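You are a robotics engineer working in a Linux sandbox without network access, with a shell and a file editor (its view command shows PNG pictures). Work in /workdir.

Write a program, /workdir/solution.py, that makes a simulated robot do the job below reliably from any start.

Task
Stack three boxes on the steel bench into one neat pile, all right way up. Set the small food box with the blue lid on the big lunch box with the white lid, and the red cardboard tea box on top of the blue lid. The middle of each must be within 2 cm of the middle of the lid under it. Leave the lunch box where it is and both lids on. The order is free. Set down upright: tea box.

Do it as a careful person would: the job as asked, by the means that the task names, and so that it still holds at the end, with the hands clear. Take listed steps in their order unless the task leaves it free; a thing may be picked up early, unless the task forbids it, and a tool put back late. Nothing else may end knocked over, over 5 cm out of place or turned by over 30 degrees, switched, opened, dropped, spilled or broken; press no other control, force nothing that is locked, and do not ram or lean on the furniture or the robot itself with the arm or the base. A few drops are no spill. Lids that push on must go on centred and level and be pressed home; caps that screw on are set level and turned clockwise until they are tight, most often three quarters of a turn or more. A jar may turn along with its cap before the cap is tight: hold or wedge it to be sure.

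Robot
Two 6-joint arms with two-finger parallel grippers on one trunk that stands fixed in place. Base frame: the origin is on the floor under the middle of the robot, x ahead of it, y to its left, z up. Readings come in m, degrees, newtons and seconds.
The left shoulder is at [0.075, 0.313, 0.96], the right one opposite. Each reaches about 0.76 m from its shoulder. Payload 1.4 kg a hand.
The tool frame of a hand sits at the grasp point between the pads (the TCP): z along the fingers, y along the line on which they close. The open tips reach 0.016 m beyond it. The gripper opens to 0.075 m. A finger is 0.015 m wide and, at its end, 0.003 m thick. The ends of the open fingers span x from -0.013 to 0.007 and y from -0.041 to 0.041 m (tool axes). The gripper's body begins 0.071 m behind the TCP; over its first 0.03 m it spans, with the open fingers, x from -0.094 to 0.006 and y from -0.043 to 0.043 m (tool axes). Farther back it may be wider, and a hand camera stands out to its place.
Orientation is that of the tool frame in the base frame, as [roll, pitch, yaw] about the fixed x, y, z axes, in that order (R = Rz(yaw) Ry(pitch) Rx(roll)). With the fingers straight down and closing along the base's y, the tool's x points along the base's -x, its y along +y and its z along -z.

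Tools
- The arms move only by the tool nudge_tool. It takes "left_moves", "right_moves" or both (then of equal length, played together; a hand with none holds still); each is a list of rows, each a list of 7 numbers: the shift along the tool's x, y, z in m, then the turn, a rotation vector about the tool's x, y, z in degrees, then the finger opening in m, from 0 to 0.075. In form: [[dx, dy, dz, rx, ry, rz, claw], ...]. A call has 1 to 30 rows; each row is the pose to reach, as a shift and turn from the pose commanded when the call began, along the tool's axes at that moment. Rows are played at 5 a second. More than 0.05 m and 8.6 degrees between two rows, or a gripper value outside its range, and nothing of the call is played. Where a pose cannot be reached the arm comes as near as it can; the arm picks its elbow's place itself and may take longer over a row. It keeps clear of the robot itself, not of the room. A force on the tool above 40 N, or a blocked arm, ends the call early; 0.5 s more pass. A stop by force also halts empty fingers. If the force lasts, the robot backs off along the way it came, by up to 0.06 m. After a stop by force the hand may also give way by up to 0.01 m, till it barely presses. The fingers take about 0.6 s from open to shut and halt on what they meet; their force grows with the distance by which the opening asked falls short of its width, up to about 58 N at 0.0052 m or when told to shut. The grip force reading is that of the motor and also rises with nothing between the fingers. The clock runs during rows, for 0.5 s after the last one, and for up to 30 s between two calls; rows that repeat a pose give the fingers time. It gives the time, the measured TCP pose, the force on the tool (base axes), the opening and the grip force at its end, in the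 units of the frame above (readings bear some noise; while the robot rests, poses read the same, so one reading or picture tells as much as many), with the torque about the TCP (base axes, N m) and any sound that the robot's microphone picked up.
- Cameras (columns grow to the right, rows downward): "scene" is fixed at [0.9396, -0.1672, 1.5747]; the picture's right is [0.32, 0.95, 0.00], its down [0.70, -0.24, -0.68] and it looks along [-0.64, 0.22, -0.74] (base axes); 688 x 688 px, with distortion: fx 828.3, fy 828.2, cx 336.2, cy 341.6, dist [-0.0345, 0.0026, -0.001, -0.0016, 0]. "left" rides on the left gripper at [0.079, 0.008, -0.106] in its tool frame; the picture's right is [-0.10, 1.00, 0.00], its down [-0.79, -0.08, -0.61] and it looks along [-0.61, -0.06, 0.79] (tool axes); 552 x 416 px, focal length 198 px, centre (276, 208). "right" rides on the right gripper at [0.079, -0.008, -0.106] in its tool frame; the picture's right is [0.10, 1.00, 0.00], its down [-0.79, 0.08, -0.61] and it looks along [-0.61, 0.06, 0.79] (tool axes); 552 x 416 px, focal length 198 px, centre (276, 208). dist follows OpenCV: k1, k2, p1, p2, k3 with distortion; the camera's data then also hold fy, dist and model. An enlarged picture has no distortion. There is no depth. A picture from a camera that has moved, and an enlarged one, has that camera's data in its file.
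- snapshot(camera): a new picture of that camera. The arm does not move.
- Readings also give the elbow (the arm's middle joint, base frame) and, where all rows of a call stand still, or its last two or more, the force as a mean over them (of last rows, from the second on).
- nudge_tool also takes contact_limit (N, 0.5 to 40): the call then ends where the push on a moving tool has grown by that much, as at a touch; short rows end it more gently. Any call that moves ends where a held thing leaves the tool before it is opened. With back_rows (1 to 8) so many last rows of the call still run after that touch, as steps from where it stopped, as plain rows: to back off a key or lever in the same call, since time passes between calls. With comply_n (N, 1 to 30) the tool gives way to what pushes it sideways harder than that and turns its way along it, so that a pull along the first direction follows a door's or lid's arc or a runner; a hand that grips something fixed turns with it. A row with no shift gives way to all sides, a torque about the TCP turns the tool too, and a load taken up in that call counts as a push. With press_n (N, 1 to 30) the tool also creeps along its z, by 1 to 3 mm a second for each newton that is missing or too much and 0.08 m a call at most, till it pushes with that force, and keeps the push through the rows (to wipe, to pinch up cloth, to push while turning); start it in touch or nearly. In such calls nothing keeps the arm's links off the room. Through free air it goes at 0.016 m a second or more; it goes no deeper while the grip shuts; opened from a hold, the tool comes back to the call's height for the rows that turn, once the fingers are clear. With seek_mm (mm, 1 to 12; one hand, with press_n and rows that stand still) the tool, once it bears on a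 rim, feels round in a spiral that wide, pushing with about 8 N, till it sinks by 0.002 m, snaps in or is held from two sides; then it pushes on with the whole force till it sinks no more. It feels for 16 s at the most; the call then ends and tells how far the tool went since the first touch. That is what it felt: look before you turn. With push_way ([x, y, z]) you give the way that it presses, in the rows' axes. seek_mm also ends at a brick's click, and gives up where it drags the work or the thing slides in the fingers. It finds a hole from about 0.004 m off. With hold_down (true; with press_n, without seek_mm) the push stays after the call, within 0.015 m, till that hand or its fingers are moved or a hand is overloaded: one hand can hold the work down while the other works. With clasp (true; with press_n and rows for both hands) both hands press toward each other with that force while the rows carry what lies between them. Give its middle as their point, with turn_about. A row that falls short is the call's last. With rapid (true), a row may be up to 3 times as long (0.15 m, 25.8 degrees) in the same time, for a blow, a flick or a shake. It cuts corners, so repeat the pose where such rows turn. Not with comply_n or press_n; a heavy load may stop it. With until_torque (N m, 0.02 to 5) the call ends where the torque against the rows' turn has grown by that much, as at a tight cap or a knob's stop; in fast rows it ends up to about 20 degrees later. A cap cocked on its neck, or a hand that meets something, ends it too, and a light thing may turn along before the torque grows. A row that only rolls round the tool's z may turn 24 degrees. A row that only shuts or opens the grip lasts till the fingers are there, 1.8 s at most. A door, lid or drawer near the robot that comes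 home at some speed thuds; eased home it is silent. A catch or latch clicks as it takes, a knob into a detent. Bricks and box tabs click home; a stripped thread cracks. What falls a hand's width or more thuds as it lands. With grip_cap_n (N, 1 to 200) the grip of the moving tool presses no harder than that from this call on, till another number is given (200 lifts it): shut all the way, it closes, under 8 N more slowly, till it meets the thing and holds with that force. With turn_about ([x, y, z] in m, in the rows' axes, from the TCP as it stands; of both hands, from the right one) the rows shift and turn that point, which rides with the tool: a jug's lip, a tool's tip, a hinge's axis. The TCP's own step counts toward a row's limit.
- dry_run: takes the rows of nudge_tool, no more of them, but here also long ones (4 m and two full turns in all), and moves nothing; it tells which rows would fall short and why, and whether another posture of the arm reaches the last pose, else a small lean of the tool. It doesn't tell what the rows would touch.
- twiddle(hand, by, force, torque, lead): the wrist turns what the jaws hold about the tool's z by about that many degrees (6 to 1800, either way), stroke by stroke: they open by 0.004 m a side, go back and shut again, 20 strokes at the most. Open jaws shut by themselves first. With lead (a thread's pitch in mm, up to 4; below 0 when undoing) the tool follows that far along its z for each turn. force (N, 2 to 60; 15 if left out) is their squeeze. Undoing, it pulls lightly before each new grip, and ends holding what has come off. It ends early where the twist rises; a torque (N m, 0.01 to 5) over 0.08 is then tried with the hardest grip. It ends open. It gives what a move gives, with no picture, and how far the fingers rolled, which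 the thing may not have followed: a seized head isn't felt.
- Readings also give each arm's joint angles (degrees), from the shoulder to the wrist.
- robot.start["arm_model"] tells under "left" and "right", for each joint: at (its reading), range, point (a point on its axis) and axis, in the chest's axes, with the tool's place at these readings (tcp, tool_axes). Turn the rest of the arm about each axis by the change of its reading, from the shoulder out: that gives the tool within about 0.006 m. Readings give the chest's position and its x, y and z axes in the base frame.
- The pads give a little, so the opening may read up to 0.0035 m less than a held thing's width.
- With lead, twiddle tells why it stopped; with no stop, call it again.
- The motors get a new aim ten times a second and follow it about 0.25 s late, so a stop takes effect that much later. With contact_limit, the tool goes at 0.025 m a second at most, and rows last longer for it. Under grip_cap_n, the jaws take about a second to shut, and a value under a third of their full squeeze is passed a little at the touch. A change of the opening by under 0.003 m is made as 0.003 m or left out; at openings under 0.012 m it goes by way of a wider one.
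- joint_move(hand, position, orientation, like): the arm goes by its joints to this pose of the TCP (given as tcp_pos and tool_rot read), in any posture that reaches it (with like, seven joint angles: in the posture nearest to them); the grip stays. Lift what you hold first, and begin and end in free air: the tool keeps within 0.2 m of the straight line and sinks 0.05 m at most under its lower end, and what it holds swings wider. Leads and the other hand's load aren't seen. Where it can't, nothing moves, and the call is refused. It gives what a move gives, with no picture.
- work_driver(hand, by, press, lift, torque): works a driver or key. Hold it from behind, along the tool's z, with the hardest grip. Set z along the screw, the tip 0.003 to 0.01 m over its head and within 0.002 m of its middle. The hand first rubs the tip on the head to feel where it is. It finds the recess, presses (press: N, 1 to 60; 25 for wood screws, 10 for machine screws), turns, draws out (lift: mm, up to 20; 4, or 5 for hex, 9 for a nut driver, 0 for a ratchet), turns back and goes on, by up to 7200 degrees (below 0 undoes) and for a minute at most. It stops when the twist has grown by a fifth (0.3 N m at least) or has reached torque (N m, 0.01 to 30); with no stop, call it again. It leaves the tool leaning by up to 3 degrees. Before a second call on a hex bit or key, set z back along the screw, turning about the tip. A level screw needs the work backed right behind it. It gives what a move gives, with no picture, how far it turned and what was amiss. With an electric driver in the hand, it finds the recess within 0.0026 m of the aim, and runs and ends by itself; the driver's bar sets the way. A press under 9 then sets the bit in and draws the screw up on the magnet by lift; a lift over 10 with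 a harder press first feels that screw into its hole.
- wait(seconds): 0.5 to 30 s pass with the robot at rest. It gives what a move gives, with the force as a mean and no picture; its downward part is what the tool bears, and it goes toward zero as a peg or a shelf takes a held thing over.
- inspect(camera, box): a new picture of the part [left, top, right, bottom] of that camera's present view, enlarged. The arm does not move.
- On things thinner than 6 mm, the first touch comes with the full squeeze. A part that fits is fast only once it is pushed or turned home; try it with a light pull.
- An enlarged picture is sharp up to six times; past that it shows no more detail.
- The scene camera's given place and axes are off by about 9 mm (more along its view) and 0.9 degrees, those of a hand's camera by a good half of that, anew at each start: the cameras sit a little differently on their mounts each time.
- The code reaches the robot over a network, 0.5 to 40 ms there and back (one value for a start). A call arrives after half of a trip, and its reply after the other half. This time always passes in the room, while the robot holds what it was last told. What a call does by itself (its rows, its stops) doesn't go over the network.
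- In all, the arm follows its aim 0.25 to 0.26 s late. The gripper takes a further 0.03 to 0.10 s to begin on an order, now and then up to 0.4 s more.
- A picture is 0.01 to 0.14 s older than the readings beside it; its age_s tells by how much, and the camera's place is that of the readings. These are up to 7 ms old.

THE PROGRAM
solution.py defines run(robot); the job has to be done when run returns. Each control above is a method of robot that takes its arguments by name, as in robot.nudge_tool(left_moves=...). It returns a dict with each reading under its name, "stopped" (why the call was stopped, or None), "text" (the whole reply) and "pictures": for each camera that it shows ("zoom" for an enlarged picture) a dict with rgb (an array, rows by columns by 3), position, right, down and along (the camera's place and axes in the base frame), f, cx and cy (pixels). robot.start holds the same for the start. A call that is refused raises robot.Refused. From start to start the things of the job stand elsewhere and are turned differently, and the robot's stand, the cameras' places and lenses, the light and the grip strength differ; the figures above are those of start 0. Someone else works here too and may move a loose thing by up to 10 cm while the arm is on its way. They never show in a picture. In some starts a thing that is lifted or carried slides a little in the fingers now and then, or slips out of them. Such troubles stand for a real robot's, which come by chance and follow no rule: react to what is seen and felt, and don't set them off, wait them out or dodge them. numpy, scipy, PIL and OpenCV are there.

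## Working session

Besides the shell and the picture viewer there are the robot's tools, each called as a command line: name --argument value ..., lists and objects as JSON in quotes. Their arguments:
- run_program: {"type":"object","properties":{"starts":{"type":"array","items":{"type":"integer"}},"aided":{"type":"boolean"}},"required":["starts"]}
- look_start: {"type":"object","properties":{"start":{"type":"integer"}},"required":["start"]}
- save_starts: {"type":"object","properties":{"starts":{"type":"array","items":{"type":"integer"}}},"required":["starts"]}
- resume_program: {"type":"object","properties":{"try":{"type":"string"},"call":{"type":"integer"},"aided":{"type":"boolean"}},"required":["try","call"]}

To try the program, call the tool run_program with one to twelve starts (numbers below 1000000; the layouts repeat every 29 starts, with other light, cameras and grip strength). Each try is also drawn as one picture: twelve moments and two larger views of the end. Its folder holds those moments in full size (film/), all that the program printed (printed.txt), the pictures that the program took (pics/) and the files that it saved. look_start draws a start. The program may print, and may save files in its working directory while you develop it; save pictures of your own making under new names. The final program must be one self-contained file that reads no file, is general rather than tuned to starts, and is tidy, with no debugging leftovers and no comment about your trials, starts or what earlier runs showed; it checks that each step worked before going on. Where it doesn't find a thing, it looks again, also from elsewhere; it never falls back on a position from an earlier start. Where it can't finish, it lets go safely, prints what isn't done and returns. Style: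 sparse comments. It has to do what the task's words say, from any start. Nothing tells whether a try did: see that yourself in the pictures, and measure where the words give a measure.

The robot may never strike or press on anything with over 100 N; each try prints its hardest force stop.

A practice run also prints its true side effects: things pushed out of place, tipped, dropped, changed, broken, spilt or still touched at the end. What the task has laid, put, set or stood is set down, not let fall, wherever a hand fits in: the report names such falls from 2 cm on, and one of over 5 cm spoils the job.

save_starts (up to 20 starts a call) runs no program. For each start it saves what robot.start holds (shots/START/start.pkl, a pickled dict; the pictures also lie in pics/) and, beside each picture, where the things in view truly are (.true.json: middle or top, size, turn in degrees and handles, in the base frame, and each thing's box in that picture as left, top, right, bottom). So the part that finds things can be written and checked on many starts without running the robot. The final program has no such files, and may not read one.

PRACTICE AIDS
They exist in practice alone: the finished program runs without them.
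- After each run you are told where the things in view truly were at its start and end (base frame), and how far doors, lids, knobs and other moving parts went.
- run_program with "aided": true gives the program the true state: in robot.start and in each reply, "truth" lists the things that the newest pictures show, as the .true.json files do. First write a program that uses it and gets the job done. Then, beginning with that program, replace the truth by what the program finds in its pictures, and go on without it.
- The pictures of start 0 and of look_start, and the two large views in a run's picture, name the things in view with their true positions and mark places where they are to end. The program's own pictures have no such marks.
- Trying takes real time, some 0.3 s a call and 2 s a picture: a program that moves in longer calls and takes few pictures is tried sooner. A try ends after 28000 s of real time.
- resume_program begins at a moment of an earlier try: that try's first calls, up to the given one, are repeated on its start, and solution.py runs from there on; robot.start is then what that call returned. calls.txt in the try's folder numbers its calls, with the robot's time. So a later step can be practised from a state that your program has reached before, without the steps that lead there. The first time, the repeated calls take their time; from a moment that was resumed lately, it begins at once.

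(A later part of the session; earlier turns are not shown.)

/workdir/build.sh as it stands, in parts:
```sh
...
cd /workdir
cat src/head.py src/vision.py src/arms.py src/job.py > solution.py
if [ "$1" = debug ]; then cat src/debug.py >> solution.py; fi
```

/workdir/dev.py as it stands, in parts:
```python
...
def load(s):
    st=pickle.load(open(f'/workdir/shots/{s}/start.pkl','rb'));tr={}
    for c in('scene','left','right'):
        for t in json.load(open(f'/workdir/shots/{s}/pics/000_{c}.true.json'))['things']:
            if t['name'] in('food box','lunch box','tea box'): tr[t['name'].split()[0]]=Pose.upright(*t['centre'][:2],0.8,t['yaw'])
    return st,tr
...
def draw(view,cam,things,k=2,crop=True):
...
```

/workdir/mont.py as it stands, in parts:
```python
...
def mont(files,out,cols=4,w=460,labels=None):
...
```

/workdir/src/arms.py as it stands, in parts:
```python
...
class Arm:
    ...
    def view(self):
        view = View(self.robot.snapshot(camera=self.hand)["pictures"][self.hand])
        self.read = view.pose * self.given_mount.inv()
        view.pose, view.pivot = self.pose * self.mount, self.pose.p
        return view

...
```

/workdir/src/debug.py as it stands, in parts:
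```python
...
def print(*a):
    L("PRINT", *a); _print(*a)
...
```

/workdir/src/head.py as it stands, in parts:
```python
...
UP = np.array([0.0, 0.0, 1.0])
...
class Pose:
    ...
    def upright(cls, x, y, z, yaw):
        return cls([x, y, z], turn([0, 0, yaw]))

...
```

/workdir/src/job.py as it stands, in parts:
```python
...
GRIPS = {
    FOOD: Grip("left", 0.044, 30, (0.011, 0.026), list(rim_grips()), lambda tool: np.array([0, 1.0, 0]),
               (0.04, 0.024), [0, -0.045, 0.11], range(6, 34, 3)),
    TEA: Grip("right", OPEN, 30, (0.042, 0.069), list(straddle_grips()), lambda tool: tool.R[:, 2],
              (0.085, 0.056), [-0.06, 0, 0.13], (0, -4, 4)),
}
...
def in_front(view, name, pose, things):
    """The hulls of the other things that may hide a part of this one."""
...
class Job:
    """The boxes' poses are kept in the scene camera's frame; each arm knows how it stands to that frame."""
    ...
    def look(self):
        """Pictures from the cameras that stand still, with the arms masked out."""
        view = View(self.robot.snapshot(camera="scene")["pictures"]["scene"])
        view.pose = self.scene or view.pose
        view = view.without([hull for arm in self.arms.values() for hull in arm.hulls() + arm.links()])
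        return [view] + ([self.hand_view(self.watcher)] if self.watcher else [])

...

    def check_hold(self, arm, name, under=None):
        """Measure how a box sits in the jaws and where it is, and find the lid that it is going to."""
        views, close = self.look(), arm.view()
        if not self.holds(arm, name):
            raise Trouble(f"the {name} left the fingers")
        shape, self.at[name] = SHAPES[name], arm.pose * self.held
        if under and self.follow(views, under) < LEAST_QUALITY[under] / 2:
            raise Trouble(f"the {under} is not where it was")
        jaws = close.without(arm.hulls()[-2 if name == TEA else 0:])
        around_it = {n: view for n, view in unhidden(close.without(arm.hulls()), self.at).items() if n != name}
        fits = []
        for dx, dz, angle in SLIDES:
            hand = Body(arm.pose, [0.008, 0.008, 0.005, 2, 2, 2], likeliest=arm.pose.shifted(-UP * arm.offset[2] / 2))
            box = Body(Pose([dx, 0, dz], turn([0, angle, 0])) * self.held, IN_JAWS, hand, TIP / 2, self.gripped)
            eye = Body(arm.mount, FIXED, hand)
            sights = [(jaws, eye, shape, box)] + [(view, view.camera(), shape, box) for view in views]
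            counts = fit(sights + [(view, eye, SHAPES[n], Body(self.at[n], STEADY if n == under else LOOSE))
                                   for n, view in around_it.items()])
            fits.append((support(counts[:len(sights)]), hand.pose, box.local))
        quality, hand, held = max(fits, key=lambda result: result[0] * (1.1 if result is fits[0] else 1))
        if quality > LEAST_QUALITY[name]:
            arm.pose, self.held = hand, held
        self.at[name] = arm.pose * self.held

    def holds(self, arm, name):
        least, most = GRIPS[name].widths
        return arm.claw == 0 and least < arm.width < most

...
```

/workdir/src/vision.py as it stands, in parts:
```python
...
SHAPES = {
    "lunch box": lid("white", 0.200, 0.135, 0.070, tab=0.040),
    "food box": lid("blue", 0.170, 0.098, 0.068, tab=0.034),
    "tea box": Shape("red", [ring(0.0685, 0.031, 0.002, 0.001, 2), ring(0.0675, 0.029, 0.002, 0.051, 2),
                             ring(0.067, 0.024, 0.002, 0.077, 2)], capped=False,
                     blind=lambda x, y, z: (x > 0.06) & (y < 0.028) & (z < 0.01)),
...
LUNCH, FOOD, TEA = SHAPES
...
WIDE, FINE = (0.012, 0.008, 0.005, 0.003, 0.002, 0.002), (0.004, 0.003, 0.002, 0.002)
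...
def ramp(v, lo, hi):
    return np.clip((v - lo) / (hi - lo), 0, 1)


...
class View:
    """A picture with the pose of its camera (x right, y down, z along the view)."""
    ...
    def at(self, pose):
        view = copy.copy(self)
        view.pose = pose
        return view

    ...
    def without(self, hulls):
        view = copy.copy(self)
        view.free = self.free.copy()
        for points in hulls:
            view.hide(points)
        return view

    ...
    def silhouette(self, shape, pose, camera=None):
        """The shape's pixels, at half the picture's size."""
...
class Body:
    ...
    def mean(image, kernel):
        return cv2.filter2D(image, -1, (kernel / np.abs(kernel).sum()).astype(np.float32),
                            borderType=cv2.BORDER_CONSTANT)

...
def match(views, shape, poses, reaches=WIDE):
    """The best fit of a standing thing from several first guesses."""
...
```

```bash
cd /workdir; W=190 ./lg 020_start21 72 90 all | head -40; ls runs/020_start21/pics | tail -20; cat dev.py; cat mont.py
```

```text
 72.6 track lunch q 0.84 [0.465 -0.009 0.8 ] y88.8
 72.6 track food q 0.69 [0.463 -0.006 0.866] y-89.6
 72.6 track tea q 0.30 [0.456 -0.159 0.8 ] y-1.6
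 72.6 search tea q 0.18 [0.489 -0.2 0.8 ] y77.8
 72.6 align q 0.79 [0.87 0.79 0.56] #19 0.5s
 72.6 watch left True err [-27. 6. -8.] [-1.6 1.9 -3.1]
 72.6 track lunch q 0.90 [0.465 -0.009 0.8 ] y88.8
 72.6 track food q 0.78 [0.463 -0.006 0.866] y-89.9
 72.6 track tea q 0.45 [0.467 -0.158 0.8 ] y-3.2
 72.6 survey lunc [0.465 -0.009 0.8 ] y88.8 | food [0.463 -0.006 0.866] y-89.9 | tea [0.467 -0.158 0.8 ] y-3.2 offsets 3 inf RELERR [-1. 0. -0.] tilt 0/0 RELERR [-1. -0. 0.] tilt 0/0
 72.6 true food [0.489, -0.008, 0.896] y-88.0 | tea [0.494, -0.16, 0.839] y0.0 | lunc [0.49, -0.01, 0.831] y-90.0 t0
 72.6 watch left True err [-27. 6. -8.] [-1.6 1.9 -3.1]
 72.6 plan tea dip 32 heading 0
 78.5 go r 1 calls [0.381 -0.158 0.97 ] miss [1. 1. -0.] lag [0. 0. -4.] w 0.075 F [-0.4, 0.8, 2.7]
 78.5 track tea q 0.47 [0.466 -0.158 0.8 ] y-3.4
 78.5 track tea q 0.46 [0.46 -0.158 0.8 ] y-3.6
 78.5 locate tea q [0.87 0.75 0.34] #20 [0.467 -0.158 0.8 ] y-3.2 off 0 err [-36. 7. -1.] [1.3 -0.7 0.5]
 78.5 true food [0.489, -0.008, 0.896] y-88.0 | tea [0.494, -0.16, 0.839] y0.0 | lunc [0.49, -0.01, 0.831] y-90.0 t0
 80.5 go r 1 calls [0.37 -0.156 0.884] miss [-1. -0. 1.] lag [-1. 0. -3.] w 0.075 F [0.3, 1.0, 2.2]
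 80.5 track tea q 0.51 [0.461 -0.127 0.8 ] y-33.3
 80.5 home_in FAILED tea [0.61] #21
 80.5 true food [0.489, -0.008, 0.896] y-88.0 | tea [0.494, -0.16, 0.839] y0.0 | lunc [0.49, -0.01, 0.831] y-90.0 t0
 83.8 go r 2 calls [0.348 -0.156 0.896] miss [3. 1. 2.] lag [-1. -0. 2.] w 0.075 F [2.6, 0.3, 0.6]
 85.7 go r 1 calls [0.293 -0.153 0.934] miss [1. 1. 3.] lag [1. 1. 5.] w 0.075 F [1.1, -1.1, -2.7]
 89.5 PRINT Trying again: the tea has moved.
 89.5 watch left True err [-27. 6. -8.] [-1.6 1.9 -3.1]
 89.5 track lunch q 0.90 [0.465 -0.009 0.8 ] y88.8
 89.5 track food q 0.78 [0.463 -0.006 0.866] y-90.0
 89.5 track tea q 0.50 [0.461 -0.128 0.8 ] y-33.1
 89.5 survey lunc [0.465 -0.009 0.8 ] y88.8 | food [0.463 -0.006 0.866] y-90.0 | tea [0.461 -0.128 0.8 ] y-33.1 offsets 3 inf RELERR [-1. 0. -0.] tilt 0/0 RELERR [-6. 31. 0.] tilt 0/0
 89.5 true food [0.489, -0.008, 0.896] y-88.0 | tea [0.494, -0.16, 0.839] y0.0 | lunc [0.49, -0.01, 0.831] y-90.0 t0
 89.5 watch left True err [-27. 6. -8.] [-1.6 1.9 -3.1]
 89.5 PRINT Trying again: the hand can't get at the tea.
 89.5 watch left True err [-27. 6. -8.] [-1.6 1.9 -3.1]
 89.5 track lunch q 0.90 [0.465 -0.008 0.8 ] y88.9
 89.5 track food q 0.78 [0.463 -0.006 0.866] y-90.0
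 89.5 track tea q 0.47 [0.461 -0.128 0.8 ] y-33.1
 89.5 survey lunc [0.465 -0.008 0.8 ] y88.9 | food [0.463 -0.006 0.866] y-90.0 | tea [0.461 -0.128 0.8 ] y-33.1 offsets 3 inf RELERR [-1. 0. -0.] tilt 0/0 RELERR [-6. 31. 0.] tilt 0/0
 89.5 true food [0.489, -0.008, 0.896] y-88.0 | tea [0.494, -0.16, 0.839] y0.0 | lunc [0.49, -0.01, 0.831] y-90.0 t0
 89.5 watch left True err [-27. 6. -8.] [-1.6 1.9 -3.1]
110_scene.json
110_scene.png
111_left.json
111_left.png
112_scene.json
112_scene.png
113_left.json
113_left.png
114_scene.json
114_scene.png
115_left.json
115_left.png
116_scene.json
116_scene.png
117_left.json
117_left.png
118_scene.json
118_scene.png
119_left.json
119_left.png
import json,pickle,os,glob,time
exec(open('/workdir/src/head.py').read()+''.join(open('/workdir/src/%s.py'%n).read() for n in('vision','arms','job')))
from mont import mont
np.set_printoptions(precision=4,suppress=True,linewidth=170)
STARTS=[s for s in range(200) if os.path.exists(f'/workdir/shots/{s}/start.pkl')]
def load(s):
    st=pickle.load(open(f'/workdir/shots/{s}/start.pkl','rb'));tr={}
    for c in('scene','left','right'):
        for t in json.load(open(f'/workdir/shots/{s}/pics/000_{c}.true.json'))['things']:
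            if t['name'] in('food box','lunch box','tea box'): tr[t['name'].split()[0]]=Pose.upright(*t['centre'][:2],0.8,t['yaw'])
    return st,tr
def pic(path):
    d={k:(np.array(v) if isinstance(v,list) else v) for k,v in json.load(open(path[:-4]+'.json')).items()}
    d['rgb']=cv2.imread(path)[...,::-1];return d
def draw(view,cam,things,k=2,crop=True):
    im=cv2.resize(view.rgb[...,::-1].astype(np.uint8),None,fx=k,fy=k,interpolation=cv2.INTER_CUBIC);U=[]
    for sh,p in things:
        u=(view.project(p(sh.outline(p.inv()(cam.p),0.003)[0]),cam)+0.5)*k-0.5;U.append(u)
        for x,y in u: cv2.circle(im,(int(round(x)),int(round(y))),1,(0,255,0),-1)
    if crop:
        U=np.vstack(U);c=(U.min(0)+U.max(0))/2;h=(U.max(0)-U.min(0)).max()/2+15*k
        im=cv2.getRectSubPix(im,(int(2*h),int(2*h)),tuple(map(float,c)))
    return im
import sys,cv2,numpy as np,os
def mont(files,out,cols=4,w=460,labels=None):
    ims=[]
    for i,f in enumerate(files):
        im=cv2.imread(f) if isinstance(f,str) else f
        h=int(im.shape[0]*w/im.shape[1]); im=cv2.resize(im,(w,h),interpolation=cv2.INTER_AREA if w<im.shape[1] else cv2.INTER_CUBIC)
        lab=labels[i] if labels else (f[-30:] if isinstance(f,str) else str(i))
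        cv2.putText(im,str(lab),(4,16),0,0.5,(0,255,255),1)
        ims.append(im)
    H=max(i.shape[0] for i in ims)
    rows=(len(ims)+cols-1)//cols
    M=np.zeros((rows*H,cols*w,3),np.uint8)
    for i,im in enumerate(ims):
        M[(i//cols)*H:(i//cols)*H+im.shape[0],(i%cols)*w:(i%cols+1)*w]=im
    cv2.imwrite(out,M)
if __name__=='__main__':
    mont(sys.argv[4:],sys.argv[1],int(sys.argv[2]),int(sys.argv[3]))
```

```bash
cd /workdir; cat > rep.py <<'EOF'
from dev import *
import sys
def unplain(x):
    if isinstance(x,tuple) and len(x)==3 and x[0]=='pose': return Pose(x[1],x[2])
    if isinstance(x,dict): return {n:unplain(v) for n,v in x.items()}
    return x
def states(run):
    sh,tr=pickle.load(open(f'/workdir/runs/{run}/states.pkl','rb'))
    return [(t,unplain(s),n) for t,s,n in sh],tr
def pics(run): return sorted(glob.glob(f'/workdir/runs/{run}/pics/*.png'))
EOF
cat > t19.py <<'EOF'
from rep import *
run='020_start21'
S,T=states(run);P=pics(run)
for t,s,n in S[:9]: print(t,s['t'],n,s.get('args'),[os.path.basename(p) for p in P[n:n+5]])
print([os.path.basename(p) for p in P[:60]])
EOF
python t19.py
```

```text
survey 12.6 5 ('right',) ['011_left.png', '014_left.png', '016_scene.png', '020_scene.png', '021_right.png']
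hold 34.0 18 ('food box',) ['035_scene.png', '036_right.png', '037_left.png', '043_scene.png', '044_right.png']
hold 40.7 21 ('food box', 'lunch box') ['043_scene.png', '044_right.png', '045_left.png', '050_scene.png', '051_right.png']
hold 44.7 24 ('food box', 'lunch box') ['050_scene.png', '051_right.png', '052_left.png', '056_scene.png', '057_right.png']
hold 46.6 27 ('food box', 'lunch box') ['056_scene.png', '057_right.png', '058_left.png', '060_scene.png', '061_right.png']
hold 48.3 30 ('food box', 'lunch box') ['060_scene.png', '061_right.png', '062_left.png', '064_scene.png', '065_right.png']
survey 67.1 33 ('left',) ['064_scene.png', '065_right.png', '066_left.png', '089_scene.png', '090_left.png']
survey 89.5 43 ('left',) ['099_scene.png', '100_left.png', '101_right.png', '108_scene.png', '109_left.png']
survey 89.5 45 ('left',) ['101_right.png', '108_scene.png', '109_left.png', '110_scene.png', '111_left.png']
['000_left.png', '000_right.png', '000_scene.png', '006_right.png', '008_right.png', '011_left.png', '014_left.png', '016_scene.png', '020_scene.png', '021_right.png', '022_scene.png', '023_right.png', '026_scene.png', '027_right.png', '028_left.png', '031_scene.png', '032_right.png', '033_left.png', '035_scene.png', '036_right.png', '037_left.png', '043_scene.png', '044_right.png', '045_left.png', '050_scene.png', '051_right.png', '052_left.png', '056_scene.png', '057_right.png', '058_left.png', '060_scene.png', '061_right.png', '062_left.png', '064_scene.png', '065_right.png', '066_left.png', '089_scene.png', '090_left.png', '091_scene.png', '092_left.png', '095_scene.png', '096_left.png', '097_right.png', '099_scene.png', '100_left.png', '101_right.png', '108_scene.png', '109_left.png', '110_scene.png', '111_left.png', '112_scene.png', '113_left.png',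 '114_scene.png', '115_left.png', '116_scene.png', '117_left.png', '118_scene.png', '119_left.png']
```

```bash
cd /workdir; cat > t19.py <<'EOF'
from rep import *
run='020_start21'
S,T=states(run);P=pics(run)
d='/workdir/runs/'+run+'/pics/'
s=S[7][1]
good=Pose.upright(0.467,-0.158,0.8,-3.2);bad=s['at'][TEA]
a=s['arms']['left'];lp=Pose(a['read'].p+a['offset'],a['read'].R@np.array(a['twist']))*a['mount']
ims=[]
for f,cam in(('108_scene.png',s['scene']),('109_left.png',lp)):
    v=View(pic(d+f))
    for p in(good,bad):
        ims.append(draw(v,cam,[(SHAPES[TEA],p),(SHAPES[FOOD],s['at'][FOOD])],3))
mont(ims,'v/a.jpg',4,380)
EOF
python t19.py
```

```text
(no output)
```

View /workdir/v/a.jpg

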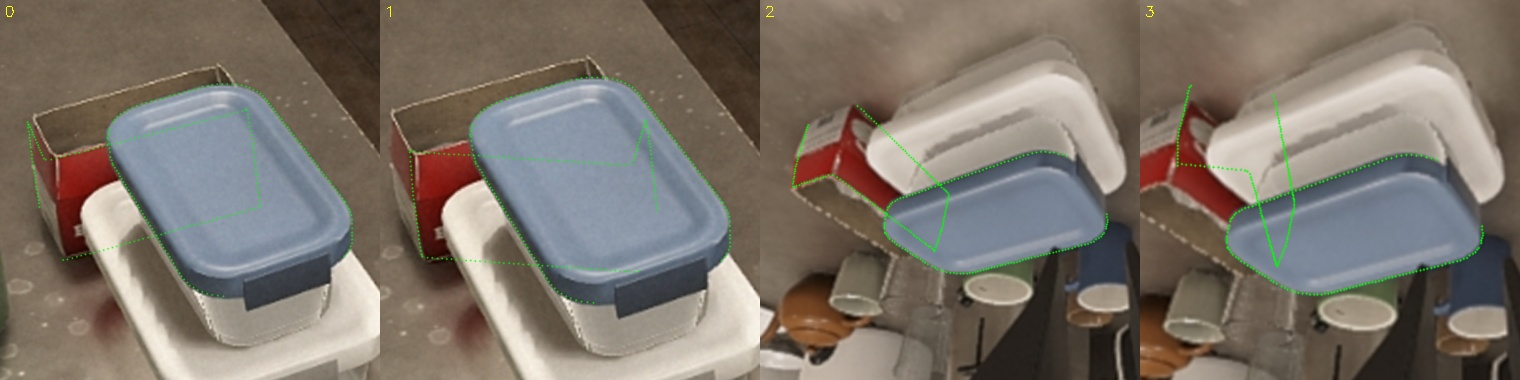

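```bash
cd /workdir; python mont.py v/a.jpg 3 400 runs/020_start29/fit_02[0-5].jpg
```

```text
(no output)
```

View /workdir/v/a.jpg

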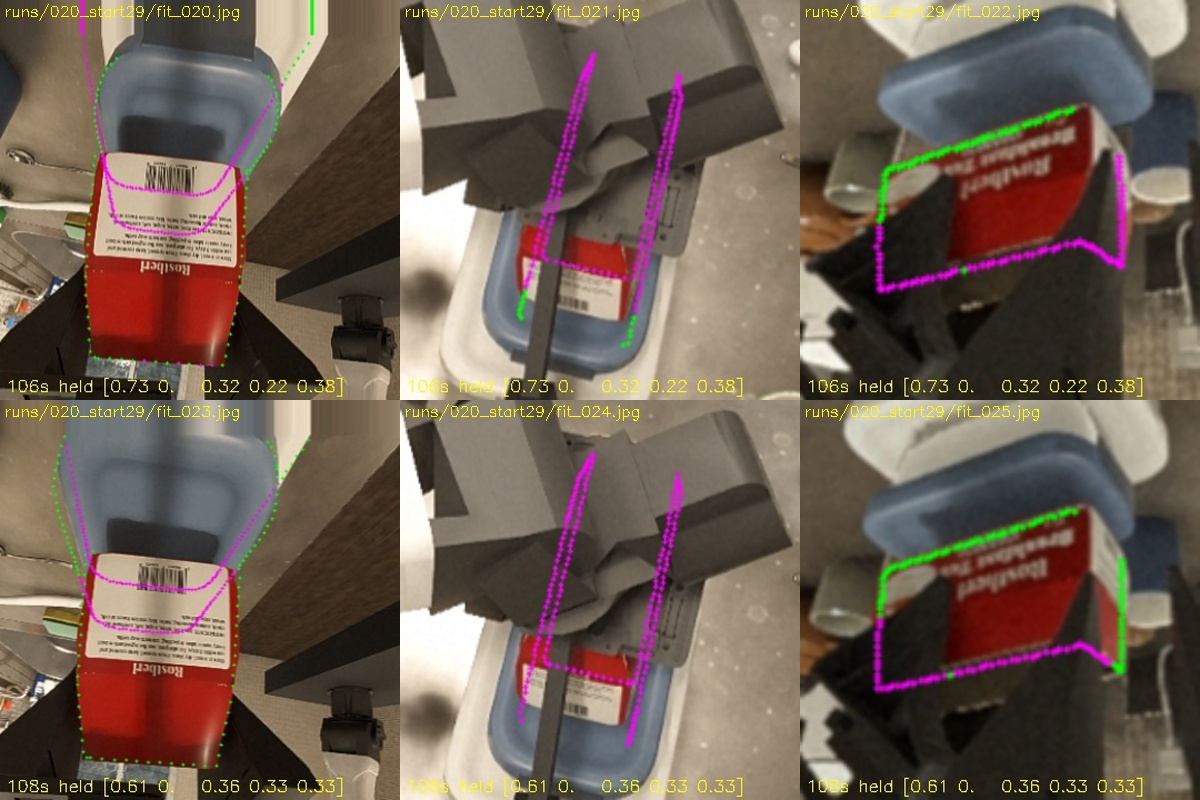

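```bash
cd /workdir; grep -l "states.pkl" t*.py; ls runs | sed 's/_start.*//' | uniq -c; ls runs/*/states.pkl | wc -l; ls runs/*/states.pkl | head -3; for f in $(grep -l "states.pkl" t*.py | head -3); do echo "--- $f"; cat $f; done
```

```text
      1 003
      1 004
      1 005
      1 006
      1 007
      1 008
      2 009
      2 010
      2 011
      1 012
      4 013
      4 014
      3 015
      4 016
      6 017
      8 018
      6 019
      8 020
43
runs/013_start0/states.pkl
runs/013_start1/states.pkl
runs/013_start2/states.pkl
```

```bash
cd /workdir; cat > t20.py <<'EOF'
"""replay check_hold offline"""
from rep import *
import sys
if os.environ.get('PATCH'): exec(open(os.environ['PATCH']).read())
class Fake:
    def __init__(s,start,files): s.start=start;s.files=list(files)
    def snapshot(s,camera):
        f=s.files.pop(0);assert camera in f,(camera,f)
        return {'pictures':{camera:pic(f)}}
def job_at(run,state,n):
    st=pickle.load(open('/workdir/shots/%d/start.pkl'%int(run.split('start')[1]),'rb'))
    P=[p for p in pics(run) if not os.path.basename(p).startswith('000')]
    job=Job(Fake(st,P[n:]))
    for h,a in state['arms'].items():
        arm=job.arms[h]
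        for k,v in a.items(): setattr(arm,k,np.array(v) if isinstance(v,list) else v)
    job.at=dict(state['at']);job.scene=state['scene'];job.held=state['held'];job.gripped=state['gripped']
    job.watcher=state['watcher'] and job.arms[state['watcher']]
    return job
H={FOOD:.030,LUNCH:.031,TEA:.039}
def truth_upto(T,n):
    d={}
    for t in T[:n]:
        d.update({x['name']:x for x in t})
    return d
if __name__=='__main__':
    which=sys.argv[1];runs=sorted(os.path.basename(d) for r in sys.argv[2:] for d in glob.glob(f'/workdir/runs/{r}*'))
    E=[]
    for run in runs:
        S,T=states(run);prev=None;out=[]
        for tag,s,n in S:
            if tag!='hold': prev=None;continue
            name=s['args'][0];under=s['args'][1] if len(s['args'])>1 else None
            if not name.startswith(which): continue
            job=job_at(run,s,n);arm=job.arms[GRIPS[name].hand]
            if prev and under:
                arm.offset,arm.twist,job.held=prev[:3];arm.sure=prev[3]
            try: job.check_hold(arm,name,under)
            except Trouble as e: out.append(str(e)[:20]);prev=None;continue
            prev=(arm.offset,arm.twist,job.held,getattr(arm,'sure',None))
            if under:
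                t=truth_upto(T,n+(3 if job.watcher else 2))
                e=((job.at[name](UP*H[name])-job.at[under](UP*H[under]))-np.subtract(t[name]['centre'],t[under]['centre']))*1000
                out.append('%s t%.0f/%d'%(np.round(e).astype(int),job.at[name].tilt,t[name]['tilt']));last=np.append(e,job.at[name].tilt-t[name]['tilt'])
        E.append(last);print(run[:3],run[9:],' '.join(out),flush=True)
    E=np.array(E);print('mean',E.mean(0),'sd',E.std(0),'max',np.abs(E).max(0),'xy rms',np.sqrt((E[:,:2]**2).sum(1).mean()))
EOF
time python t20.py tea 017 018 019 020
```

```text
017 0 [-1 -2  1] t6/7 [ 1 -4  3] t4/6 [ 0 -2  3] t0/1
017 10 [-3  0  5] t3/6 [-3 -1  3] t2/5 [-1 -2  4] t1/4
017 11 [-8  2 12] t4/6 [ 0 -2  2] t2/1
017 4 [ 0 -1  4] t2/3 [0 1 3] t2/2
017 8 [1 0 4] t9/9 [ 1 -3  3] t3/1
017 9 [-1 -2  5] t3/3
018 12 [ 3 -5  6] t7/7 [ 1 -3  9] t3/4
018 13 [-1 -1  4] t2/4 [ 0 -2  4] t2/3
018 14 the tea box left the the tea box left the [ 0 -3  4] t9/11 [-1 -2  3] t2/3 [-1 -2  3] t6/6
018 15 [-2  1  4] t4/4
018 16 [ 1 -6  1] t8/8 [ 0 -5  1] t3/1 [ 0 -5  1] t2/1
018 17 [-1  1  6] t3/5 [ 0 -1  4] t3/3
018 18 [ 0 -3  2] t7/7 [ 0 -3  3] t2/1
018 9 [0 0 4] t5/6 [-2 -2  5] t1/1
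019 12 [-1  1  5] t3/6 [-2 -3  5] t3/4
019 14 [-1 -1  4] t4/5 [-1 -2  3] t2/3
019 19 [-4 -2  6] t3/1 [ 0 -1  4] t1/0
019 20 [ 0 -5 11] t5/7 [ 1 -3  6] t3/0
019 21 
019 8 [ 1 -2  4] t6/6 [ 0 -1  4] t4/3
020 21 
020 23 [-1 -1  4] t1/2 [-1 -3  4] t2/3
020 25 [-1 -2  3] t2/2 [0 0 4] t3/3
020 27 [1 0 3] t6/5 [ 1 -1  3] t1/1
020 28 [ 1 -2  4] t10/10 [ 1 -6  3] t2/1
020 29 [  6 -13  -2] t4/10 [  6 -10  -2] t2/7
020 30 [ 1 -1  3] t2/3 [ 1 -1  3] t2/2
020 31 [-1  1  4] t3/3 [-1  0  5] t2/2
mean [ 0.0188 -2.143   3.7643  0.0158] sd [1.4679 2.1241 1.8627 1.5198] max [5.9613 9.9711 9.3298 4.8272] xy rms 3.355483798387684
real	0m49.018s
user	1m29.109s
sys	0m0.270s
```

```bash
cd /workdir; export OMP_NUM_THREADS=1 OPENBLAS_NUM_THREADS=1; python - <<'EOF'
import re
src=open('src/job.py').read()
a=src.index('    def check_hold');b=src.index('    def holds')
body=src[a:b]
import textwrap
for tag,rep in (('a',('[0.008, 0.008, 0.005, 2, 2, 2]','[0.008, 0.008, 0.005, 4, 4, 4]')),('b',('[0.008, 0.008, 0.005, 2, 2, 2]','[0.012, 0.012, 0.008, 4, 4, 4]'))):
    open(f'/tmp/p_{tag}.py','w').write(textwrap.dedent(body).replace(*rep)+'\nJob.check_hold=check_hold\n')
EOF
(PATCH=/tmp/p_a.py python t20.py tea 017 018 019 020 > /tmp/a.txt &  PATCH=/tmp/p_b.py python t20.py tea 017 018 019 020 > /tmp/b.txt; wait); grep "020 29\|mean\|017 11\|019 20" /tmp/a.txt /tmp/b.txt
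```

```text
/tmp/a.txt:017 11 [-12   5   7] t8/6 [-11   4   9] t5/1
/tmp/a.txt:019 20 [ 0 -2  9] t10/7 [ 1 -3  6] t3/0
/tmp/a.txt:020 29 [  5 -12  -1] t4/10 [  6 -10  -2] t3/7
/tmp/a.txt:mean [-0.34   -1.8628  4.0621  0.2555] sd [2.4609 2.3569 2.0575 1.5325] max [10.6916  9.5047  9.9747  4.0629] xy rms 3.8982932801738595
/tmp/b.txt:017 11 [-1 -2  2] t6/6 [ 0 -2  3] t2/1
/tmp/b.txt:019 20 [ 0 -2  9] t10/7 [ 1 -3  6] t3/0
/tmp/b.txt:020 29 [  5 -16  -1] t4/10 [ 3 -9  1] t5/7
/tmp/b.txt:mean [-0.0321 -2.1421  3.866   0.1529] sd [1.1897 2.0842 1.6517 1.2449] max [3.2898 9.4804 9.5022 2.7295] xy rms 3.2169417908160964
```

```bash
cd /workdir; cat > t21.py <<'EOF'
from t20 import *
run=sys.argv[1];k=int(sys.argv[2])
S,T=states(run)
tag,s,n=[x for x in S if x[0]=='hold'][k]
job=job_at(run,s,n);name=s['args'][0];arm=job.arms[GRIPS[name].hand]
files=list(job.robot.files)
job.check_hold(arm,*s['args'])
job.robot.files=files;views=job.look();close=arm.view()
ims=[]
for v in views+[close]:
    v.rgb=v.rgb*(0.6+0.4*v.free[...,None])
    ims.append(draw(v,v.pose,[(SHAPES[m],job.at[m]) for m in (FOOD,TEA)],2,v is not close))
mont(ims,'v/a.jpg',3,560)
print(job.at[name].p,job.scene.p,job.scene.R[:,2])
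EOF
python t21.py 020_start29 -2
```

```text
[ 0.4916 -0.0444  0.9671] [ 0.477  -0.4035  1.7298] [-0.127   0.4709 -0.873 ]
```

View /workdir/v/a.jpg

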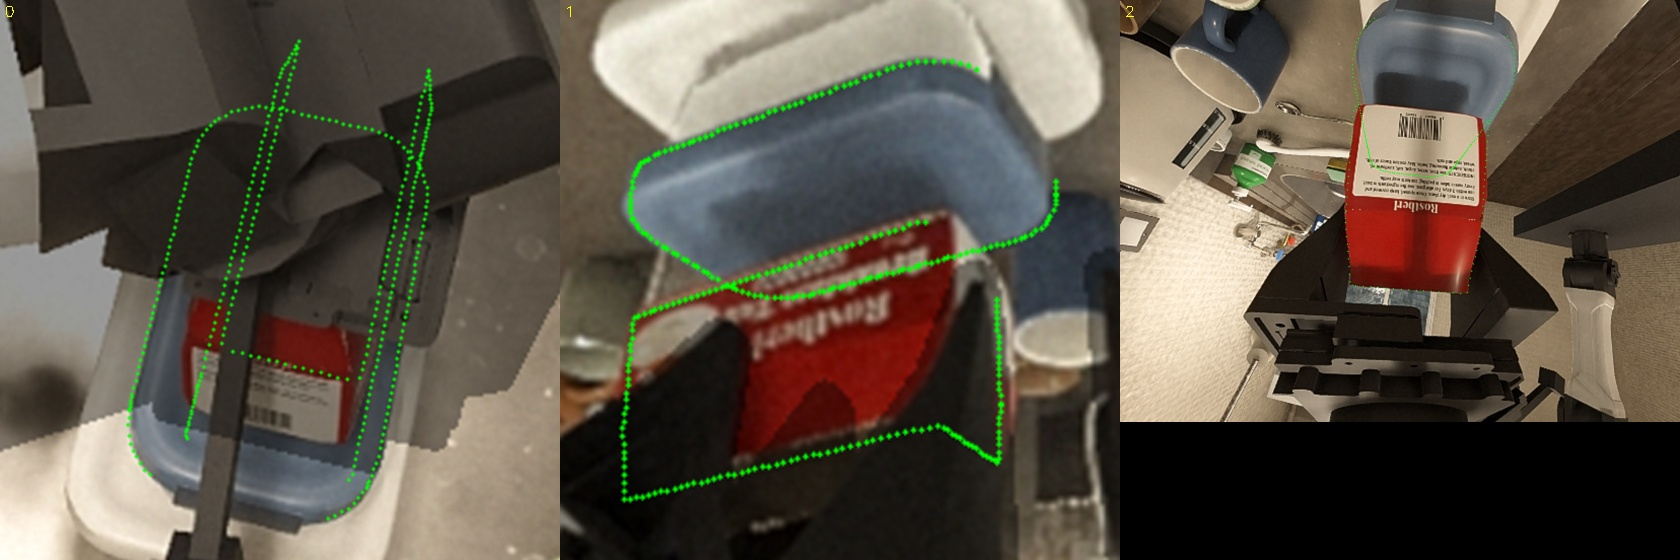

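```bash
cd /workdir; export OMP_NUM_THREADS=1 OPENBLAS_NUM_THREADS=1; cat > t22.py <<'EOF'
"""survey replay: spill statistics for true poses"""
from t20 import *
def spill(views,shape,pose,k=25):
    a=b=c=0
    for view in views:
        like=ramp(view.likes[shape.colour],0.1,0.5)*view.free[::2,::2]
        s=view.silhouette(shape,pose)
        a+=(like*cv2.dilate(s,np.ones((3,3),np.uint8))).sum();b+=(like*cv2.dilate(s,np.ones((k,k),np.uint8))).sum()
    return a/(b+1)
runs=sorted(os.path.basename(d) for r in sys.argv[1:] for d in glob.glob(f'/workdir/runs/{r}*'))
for run in runs:
    S,T=states(run);out=[]
    for tag,s,n in S:
        if tag!='hold' or len(s['args'])<2: continue
        if s['args'][0]==FOOD and out: continue
        job=job_at(run,s,n);views=job.look()
        for name in ([TEA] if s['args'][0]==FOOD else [FOOD]):
            vs=[v.without(in_front(v,name,job.at[name],job.at)) for v in views]
            out.append('%s %.2f'%(name[:1],spill(vs,SHAPES[name],job.at[name])))
        if len(out)>1: break
    print(run,out)
run='020_start21';S,T=states(run)
tag,s,n=S[7];job=job_at(run,s,n);views=job.look()
for p in (Pose.upright(0.467,-0.158,0.8,-3.2),s['at'][TEA]):
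    vs=[v.without(in_front(v,TEA,p,job.at)) for v in views]
    print(spill(vs,SHAPES[TEA],p),[spill([v],SHAPES[TEA],p) for v in vs],match(vs,SHAPES[TEA],[p],FINE).quality)
EOF
python t22.py 018 020
```

```text
018_start12 ['t 1.00', 'f 0.98']
018_start13 ['t 0.99', 'f 0.92']
018_start14 ['t 1.00', 'f 0.97']
018_start15 ['t 1.00', 'f 0.94']
018_start16 ['t 0.97', 'f 0.88']
018_start17 ['t 1.00', 'f 0.97']
018_start18 ['t 0.96', 'f 0.97']
018_start9 ['t 1.00', 'f 0.90']
020_start21 ['t 0.99']
020_start23 ['t 1.00', 'f 0.93']
020_start25 ['t 1.00', 'f 0.96']
020_start27 ['t 0.99', 'f 0.93']
020_start28 ['t 1.00', 'f 0.95']
020_start29 ['t 1.00', 'f 0.93']
020_start30 ['t 1.00', 'f 0.94']
020_start31 ['t 1.00', 'f 0.97']
0.98860276 [np.float32(0.9806485), np.float32(0.99412084)] 0.4560461334581553
0.6655393 [np.float32(0.9246201), np.float32(0.29258254)] 0.5007632647260569
```

```bash
cd /workdir; for r in 020_start29 020_start23; do grep -A14 "lower to" runs/$r/log.txt | grep "shift\|lower" | sed 's/  */ /g' | cut -c1-130; done; grep -h "PRINT" runs/01[789]*/log.txt runs/020*/log.txt | sed 's/^ *[0-9.]* //' | sort | uniq -c
```

```text
 49.1 lower to 0.9451
 50.4 shift [-0. -0. -9.] -> [420.1 -20.8 954.8] lag [ 3. -2. 10.] F [0.4, 0.0, 1.6]
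 51.5 shift [-0. -0. -4.] -> [420.8 -21.1 949.7] lag [ 2. -2. 11.] F [-1.4, -0.2, 1.2]
 52.6 shift [-0. -0. -4.] -> [420.9 -21.6 944.9] lag [ 2. -1. 11.] F [-0.9, 0.8, 1.3]
 53.8 shift [-0. -0. -4.] -> [421.3 -22.4 943.2] lag [ 2. -0. 9.] F [-0.8, -0.2, 0.9]
 54.9 shift [-0. -0. -4.] -> [421.9 -22.7 940.8] lag [ 1. -0. 8.] F [-0.3, 0.3, 1.5]
 55.8 shift [-0. -0. -4.] -> [422.4 -22.9 940. ] lag [1. 0. 4.] F [-0.6, -0.7, 2.4]
 56.9 shift [-0. -0. -4.] -> [422.4 -22.9 939.1] lag [1. 0. 1.] F [-1.4, 0.6, 2.3]
 110.0 lower to 0.9772
 111.4 shift [ -0. -0. -11.] -> [484.3 -51.1 979.1] lag [1. 5. 8.] F [5.5, 3.0, 2.1]
 112.5 shift [-0. -0. -4.] -> [484.7 -49.5 977.9] lag [1. 3. 6.] F [6.1, 2.4, 3.0]
 113.4 shift [-0. -0. -4.] -> [484.4 -47.9 977.3] lag [1. 1. 2.] F [7.5, 1.4, 2.9]
 44.4 lower to 0.9429
 46.1 shift [ -0. -0. -20.] -> [429.9 -70.6 962.9] lag [ 1. -1. 8.] F [0.7, 0.1, 2.5]
 47.6 shift [ -0. -0. -14.] -> [429.5 -70.6 948.5] lag [ 1. -1. 8.] F [0.8, 0.1, 1.1]
 48.5 shift [-0. -0. -4.] -> [429.7 -70.8 943.7] lag [ 1. -1. 9.] F [-0.4, 0.5, 1.5]
 49.6 shift [-0. -0. -4.] -> [429.6 -70.3 939.9] lag [ 1. -1. 9.] F [-1.2, 0.4, 1.4]
 50.5 shift [-0. -0. -4.] -> [430. -70.8 938.9] lag [ 1. -1. 6.] F [1.0, 0.4, 2.1]
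 51.6 shift [-0. -0. -4.] -> [430.8 -71.1 938. ] lag [-0. -0. 2.] F [0.5, -0.9, 1.7]
 100.4 lower to 0.9735
 101.7 shift [-0. -0. -9.] -> [490.8 -85.7 977. ] lag [0. 4. 3.] F [-0.4, -0.1, -0.9]
 102.6 shift [-0. -0. -4.] -> [492.8 -84.4 976.3] lag [-2. 3. -0.] F [5.4, 0.7, 3.7]
 103.7 shift [-0. -0. -4.] -> [493.8 -83.6 975.9] lag [-3. 2. -4.] F [6.9, 0.3, 4.3]
     26 PRINT Done: the three boxes are stacked.
      2 PRINT Not done: too many attempts failed.
      1 PRINT Trying again: the fingers missed the food box.
      1 PRINT Trying again: the food box is not where it was.
     13 PRINT Trying again: the hand can't get at the tea box.
      5 PRINT Trying again: the left arm was stopped (it fell short).
      1 PRINT Trying again: the right arm can't reach.
      1 PRINT Trying again: the right arm was stopped (stopped in row 3 (right hand): the held thing left the tool; the commanded pose is now the measured one).
      1 PRINT Trying again: the right arm was stopped (stopped in row 5 (right hand): the held thing left the tool; the commanded pose is now the measured one).
      2 PRINT Trying again: the right arm was stopped (stopped in row 6 (right hand): the held thing left the tool; the commanded pose is now the measured one).
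      1 PRINT Trying again: the right arm was stopped (stopped in row 8 (right hand): the held thing left the tool; the commanded pose is now the measured one).
      1 PRINT Trying again: the tea box has moved.
      2 PRINT Trying again: the tea box left the fingers.
```

```bash
cd /workdir; for f in $(grep -l "left the" runs/01[3-9]*/log.txt runs/020*/log.txt); do echo "== $f"; grep -B3 -A1 "STOPPED\|left the fingers" $f | grep -v "track\|search\|watch\|PRINT Trying again: the right" | sed 's/  */ /g; s/food box.*| tea/tea/; s/| lunc.*//' | cut -c1-150 | head -8; done
```

```text
== runs/014_start1/log.txt
 73.1 go r 2 calls [ 0.45 -0.312 0.871] miss [ 1. -0. 0.] lag [10. 1. 14.] w 0.0663 F [1.9, -0.3, -2.8]
 73.1 held tea box q [0.68 0.58] #17 w 0.0663 drot [1.5 3.5 0.2] dp [-3. 1. -1.] => [ 0.473 -0.31 0.822] y4.2 t6.7 dz -0 
 73.1 true food [0.494, -0.013, 0.896] y-88.0 t0 | tea [0.475, -0.312, 0.86] y1.0 t8 
 75.6 STOPPED stopped in row 6 (right hand): the held thing left the tool; the commanded pose is now the measured one
 77.8 go r 1 calls [ 0.456 -0.313 1.016] miss [0. 1. 1.] lag [0. 1. 5.] w 0.012 F [3.4, -0.6, 0.5]
 79.8 go r 2 calls [ 0.452 -0.313 1.004] miss [0. 0. 2.] lag [-1. -1. 3.] w 0.0 F [1.5, 0.4, -1.2]
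 84.1 PRINT Trying again: the tea box left the fingers.
== runs/017_start8/log.txt
 89.7 go r 4 calls [ 0.424 -0.263 0.875] miss [ 1. -0. 1.] lag [-1. -0. -3.] w 0.075 F [0.2, 1.0, 2.4]
 92.7 go r 2 calls [ 0.462 -0.262 0.857] miss [-4. -0. -4.] lag [ 1. -1. -2.] w 0.075 F [-2.9, 0.7, 1.1]
 95.7 picked tea box w 0.0646 q [ 8. 9. 0. 143. -29. 93. 8.]
 97.6 STOPPED stopped in row 3 (right hand): the held thing left the tool; the commanded pose is now the measured one
 102.0 go r 2 calls [ 0.454 -0.264 1.037] miss [ 1. 0. -7.] lag [6. 1. 8.] w 0.0598 F [-3.5, -1.3, -4.6]
== runs/018_start12/log.txt
 118.3 go r 2 calls [ 0.458 -0.141 0.876] miss [-1. -0. -0.] lag [ 9. 3. 17.] w 0.0643 F [0.8, 0.3, -4.4]
 118.3 held tea box q [0.7 0.37 0.56 0.89 0.76] #22 w 0.0643 drot [ 0.4 2.1 -1.1] dp [ 4. 1. -4.] => [ 0.486 -0.142 0.821] y2.0 t3.8 err [ -6. 31. -16
 118.3 true food [0.543, 0.044, 0.896] y-90.0 t0 | tea [0.491, -0.178, 0.859] y2.0 t3 
 122.1 STOPPED stopped in row 8 (right hand): the held thing left the tool; the commanded pose is now the measured one
== runs/018_start14/log.txt
 90.7 go r 2 calls [ 0.432 -0.184 0.874] miss [-1. -0. -2.] lag [ 6. 2. 12.] w 0.061 F [-0.3, -0.8, -3.2]
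 90.7 held tea box q [0.24 0. 0.26 0.79 0.83] #19 w 0.061 drot [ 0.7 12.6 2.3] dp [6. 1. 3.] => [ 0.441 -0.184 0.815] y-0.4 t15.7 err [ 8. -14. -7.] 
 90.7 true food [0.487, -0.008, 0.896] y-88.0 t0 | tea [0.435, -0.174, 0.839] y-2.0 t0 
 93.3 STOPPED stopped in row 8 (right hand): the held thing left the tool; the commanded pose is now the measured one
 95.2 go r 1 calls [ 0.433 -0.182 1.055] miss [ 2. 1. -1.] lag [2. 1. 3.] w 0.0219 F [2.6, 0.7, 1.8]
 97.7 go r 2 calls [ 0.428 -0.186 1.029] miss [ 0. -1. 1.] lag [-1. 1. 1.] w 0.0 F [2.2, -0.9, -1.8]
 101.7 PRINT Trying again: the tea box left the fingers.
--
== runs/019_start14/log.txt
 96.3 go r 2 calls [ 0.435 -0.183 0.863] miss [-1. -1. -3.] lag [ 9. 3. 10.] w 0.0644 F [-2.0, -0.7, -2.9]
 96.3 held tea box q [0.6 0. 0.32 0.79 0.77] #19 w 0.0644 drot [0.2 2.4 0.6] dp [ 7. -0. -2.] => [ 0.449 -0.189 0.82 ] y-0.4 t2.8 err [ 8. -18. -8.] 
 96.3 true food [0.489, -0.009, 0.896] y-89.0 t0 | tea [0.443, -0.174, 0.859] y0.0 t2 
 99.8 STOPPED stopped in row 6 (right hand): the held thing left the tool; the commanded pose is now the measured one
== runs/020_start25/log.txt
 88.4 go r 2 calls [ 0.498 -0.213 0.86 ] miss [0. 0. 0.] lag [11. 2. 17.] w 0.0643 F [0.2, 0.5, -5.3]
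 88.4 held tea box q [0.62 0.58 0.52 0.75 0.41] #19 w 0.0643 drot [ 0.3 -2.7 0.5] dp [ 1. 0. -2.] => [ 0.521 -0.208 0.825] y0.1 t0.3 err [12. 16. -3.]
 88.4 true food [0.493, 0.04, 0.896] y-90.0 t0 | tea [0.508, -0.225, 0.86] y0.0 t3 
 91.8 STOPPED stopped in row 6 (right hand): the held thing left the tool; the commanded pose is now the measured one
== runs/020_start31/log.txt
 87.2 go r 2 calls [ 0.391 -0.274 0.862] miss [-2. -1. -2.] lag [ 9. 0. 11.] w 0.0638 F [-2.3, -0.5, -4.6]
 87.2 held tea box q [0.67 0.29 0.54 0.84 0.68] #19 w 0.0638 drot [-0.2 0.5 0.1] dp [ 4. 1. -8.] => [ 0.409 -0.271 0.825] y0.8 t3.0 err [ -1. -2. -13.
 87.2 true food [0.441, -0.01, 0.896] y-90.0 t0 | tea [0.408, -0.272, 0.86] y0.0 t2 
 89.9 STOPPED stopped in row 5 (right hand): the held thing left the tool; the commanded pose is now the measured one
```

```bash
cd /workdir; cat t4.py; cat shots/0/pics/000_scene.true.json | python -c "
import json,sys
for t in json.load(sys.stdin)['things']: print({k:v for k,v in t.items() if k!='box'})"; cat runs/020_start29/calls.txt | head -5
```

```text
from dev import *
import sys
class R: pass
t=time.time()
for s in [s for s in STARTS if s<29][int(sys.argv[1])::int(sys.argv[2])]:
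    st,tr=load(s);o=[];t0=time.time()
    r=R();r.start=st;j=Job(r);j.at={LUNCH:tr['lunch'],FOOD:tr['food'],TEA:tr['tea']}
    g=seat(LUNCH,tr['lunch'])
    try:
        tool,held=j.plan_grip(FOOD,g);a,_,sk=j.plan_setting(FOOD,held,g);o.append('dip %.0f hd %.0f set %.0f skew %d'%(tool.tilt-90,np.degrees(np.arctan2(tool.R[1,2],tool.R[0,2])),a.tilt-90,sk))
        j.at[FOOD]=g;g=seat(FOOD,g)
        tool,held=j.plan_grip(TEA,g);a,_,sk=j.plan_setting(TEA,held,g);o.append('z %.0f y %.0f lean %.0f set %.0f skew %d room %.0f'%(tool.p[2]*1000,tool.p[1]*1000,180-tool.tilt,180-a.tilt,sk,1000*clearance(j.at[TEA]*tool,OPEN,{n:p for n,p in j.at.items() if n!=TEA})))
        j.at[TEA]=Pose.upright(*(g.p+[0.015,0,0]),(a*held).yaw)
        tool,held=j.plan_grip(TEA,g);v=j.at[TEA]*tool.shifted(GRIPS[TEA].vantage);e=j.arms['right'].eased(v);o.append('regrip lean %.0f v %s swing %s'%(180-tool.tilt,round(e.yaw-v.yaw),j.arms['right'].reaches(e)))
    except Trouble as e: o.append(str(e))
    print(s,' | '.join(o),'%.1fs'%(time.time()-t0))
{'name': 'food box', 'centre': [0.48, 0.22, 0.83], 'size': [0.162, 0.09, 0.061], 'yaw': -90.0, 'tilt': 0, 'foot_top_z': [0.8, 0.861]}
{'name': 'lid', 'centre': [0.49, -0.01, 0.861], 'size': [0.2, 0.135, 0.017], 'yaw': -90.0, 'tilt': 0, 'foot_top_z': [0.853, 0.87]}
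{'name': 'tea box', 'centre': [0.509, -0.169, 0.839], 'size': [0.14, 0.066, 0.078], 'yaw': 0.0, 'tilt': 0, 'foot_top_z': [0.8, 0.878]}
{'name': 'lid', 'centre': [0.48, 0.22, 0.859], 'size': [0.17, 0.098, 0.017], 'yaw': -90.0, 'tilt': 0, 'foot_top_z': [0.851, 0.868]}
{'name': 'lunch box', 'centre': [0.49, -0.01, 0.831], 'size': [0.192, 0.127, 0.063], 'yaw': -90.0, 'tilt': 0, 'foot_top_z': [0.8, 0.863]}
{'name': 'mug', 'centre': [0.65, -0.125, 0.847], 'size': [0.116, 0.078, 0.095], 'yaw': -70.0, 'tilt': 0, 'foot_top_z': [0.8, 0.895], 'handles': [[0.668, -0.176, 0.855]]}
1 1.4 s nudge_tool
2 3.6 s nudge_tool
3 4.9 s nudge_tool
4 5.9 s joint_move
5 5.9 s snapshot
```

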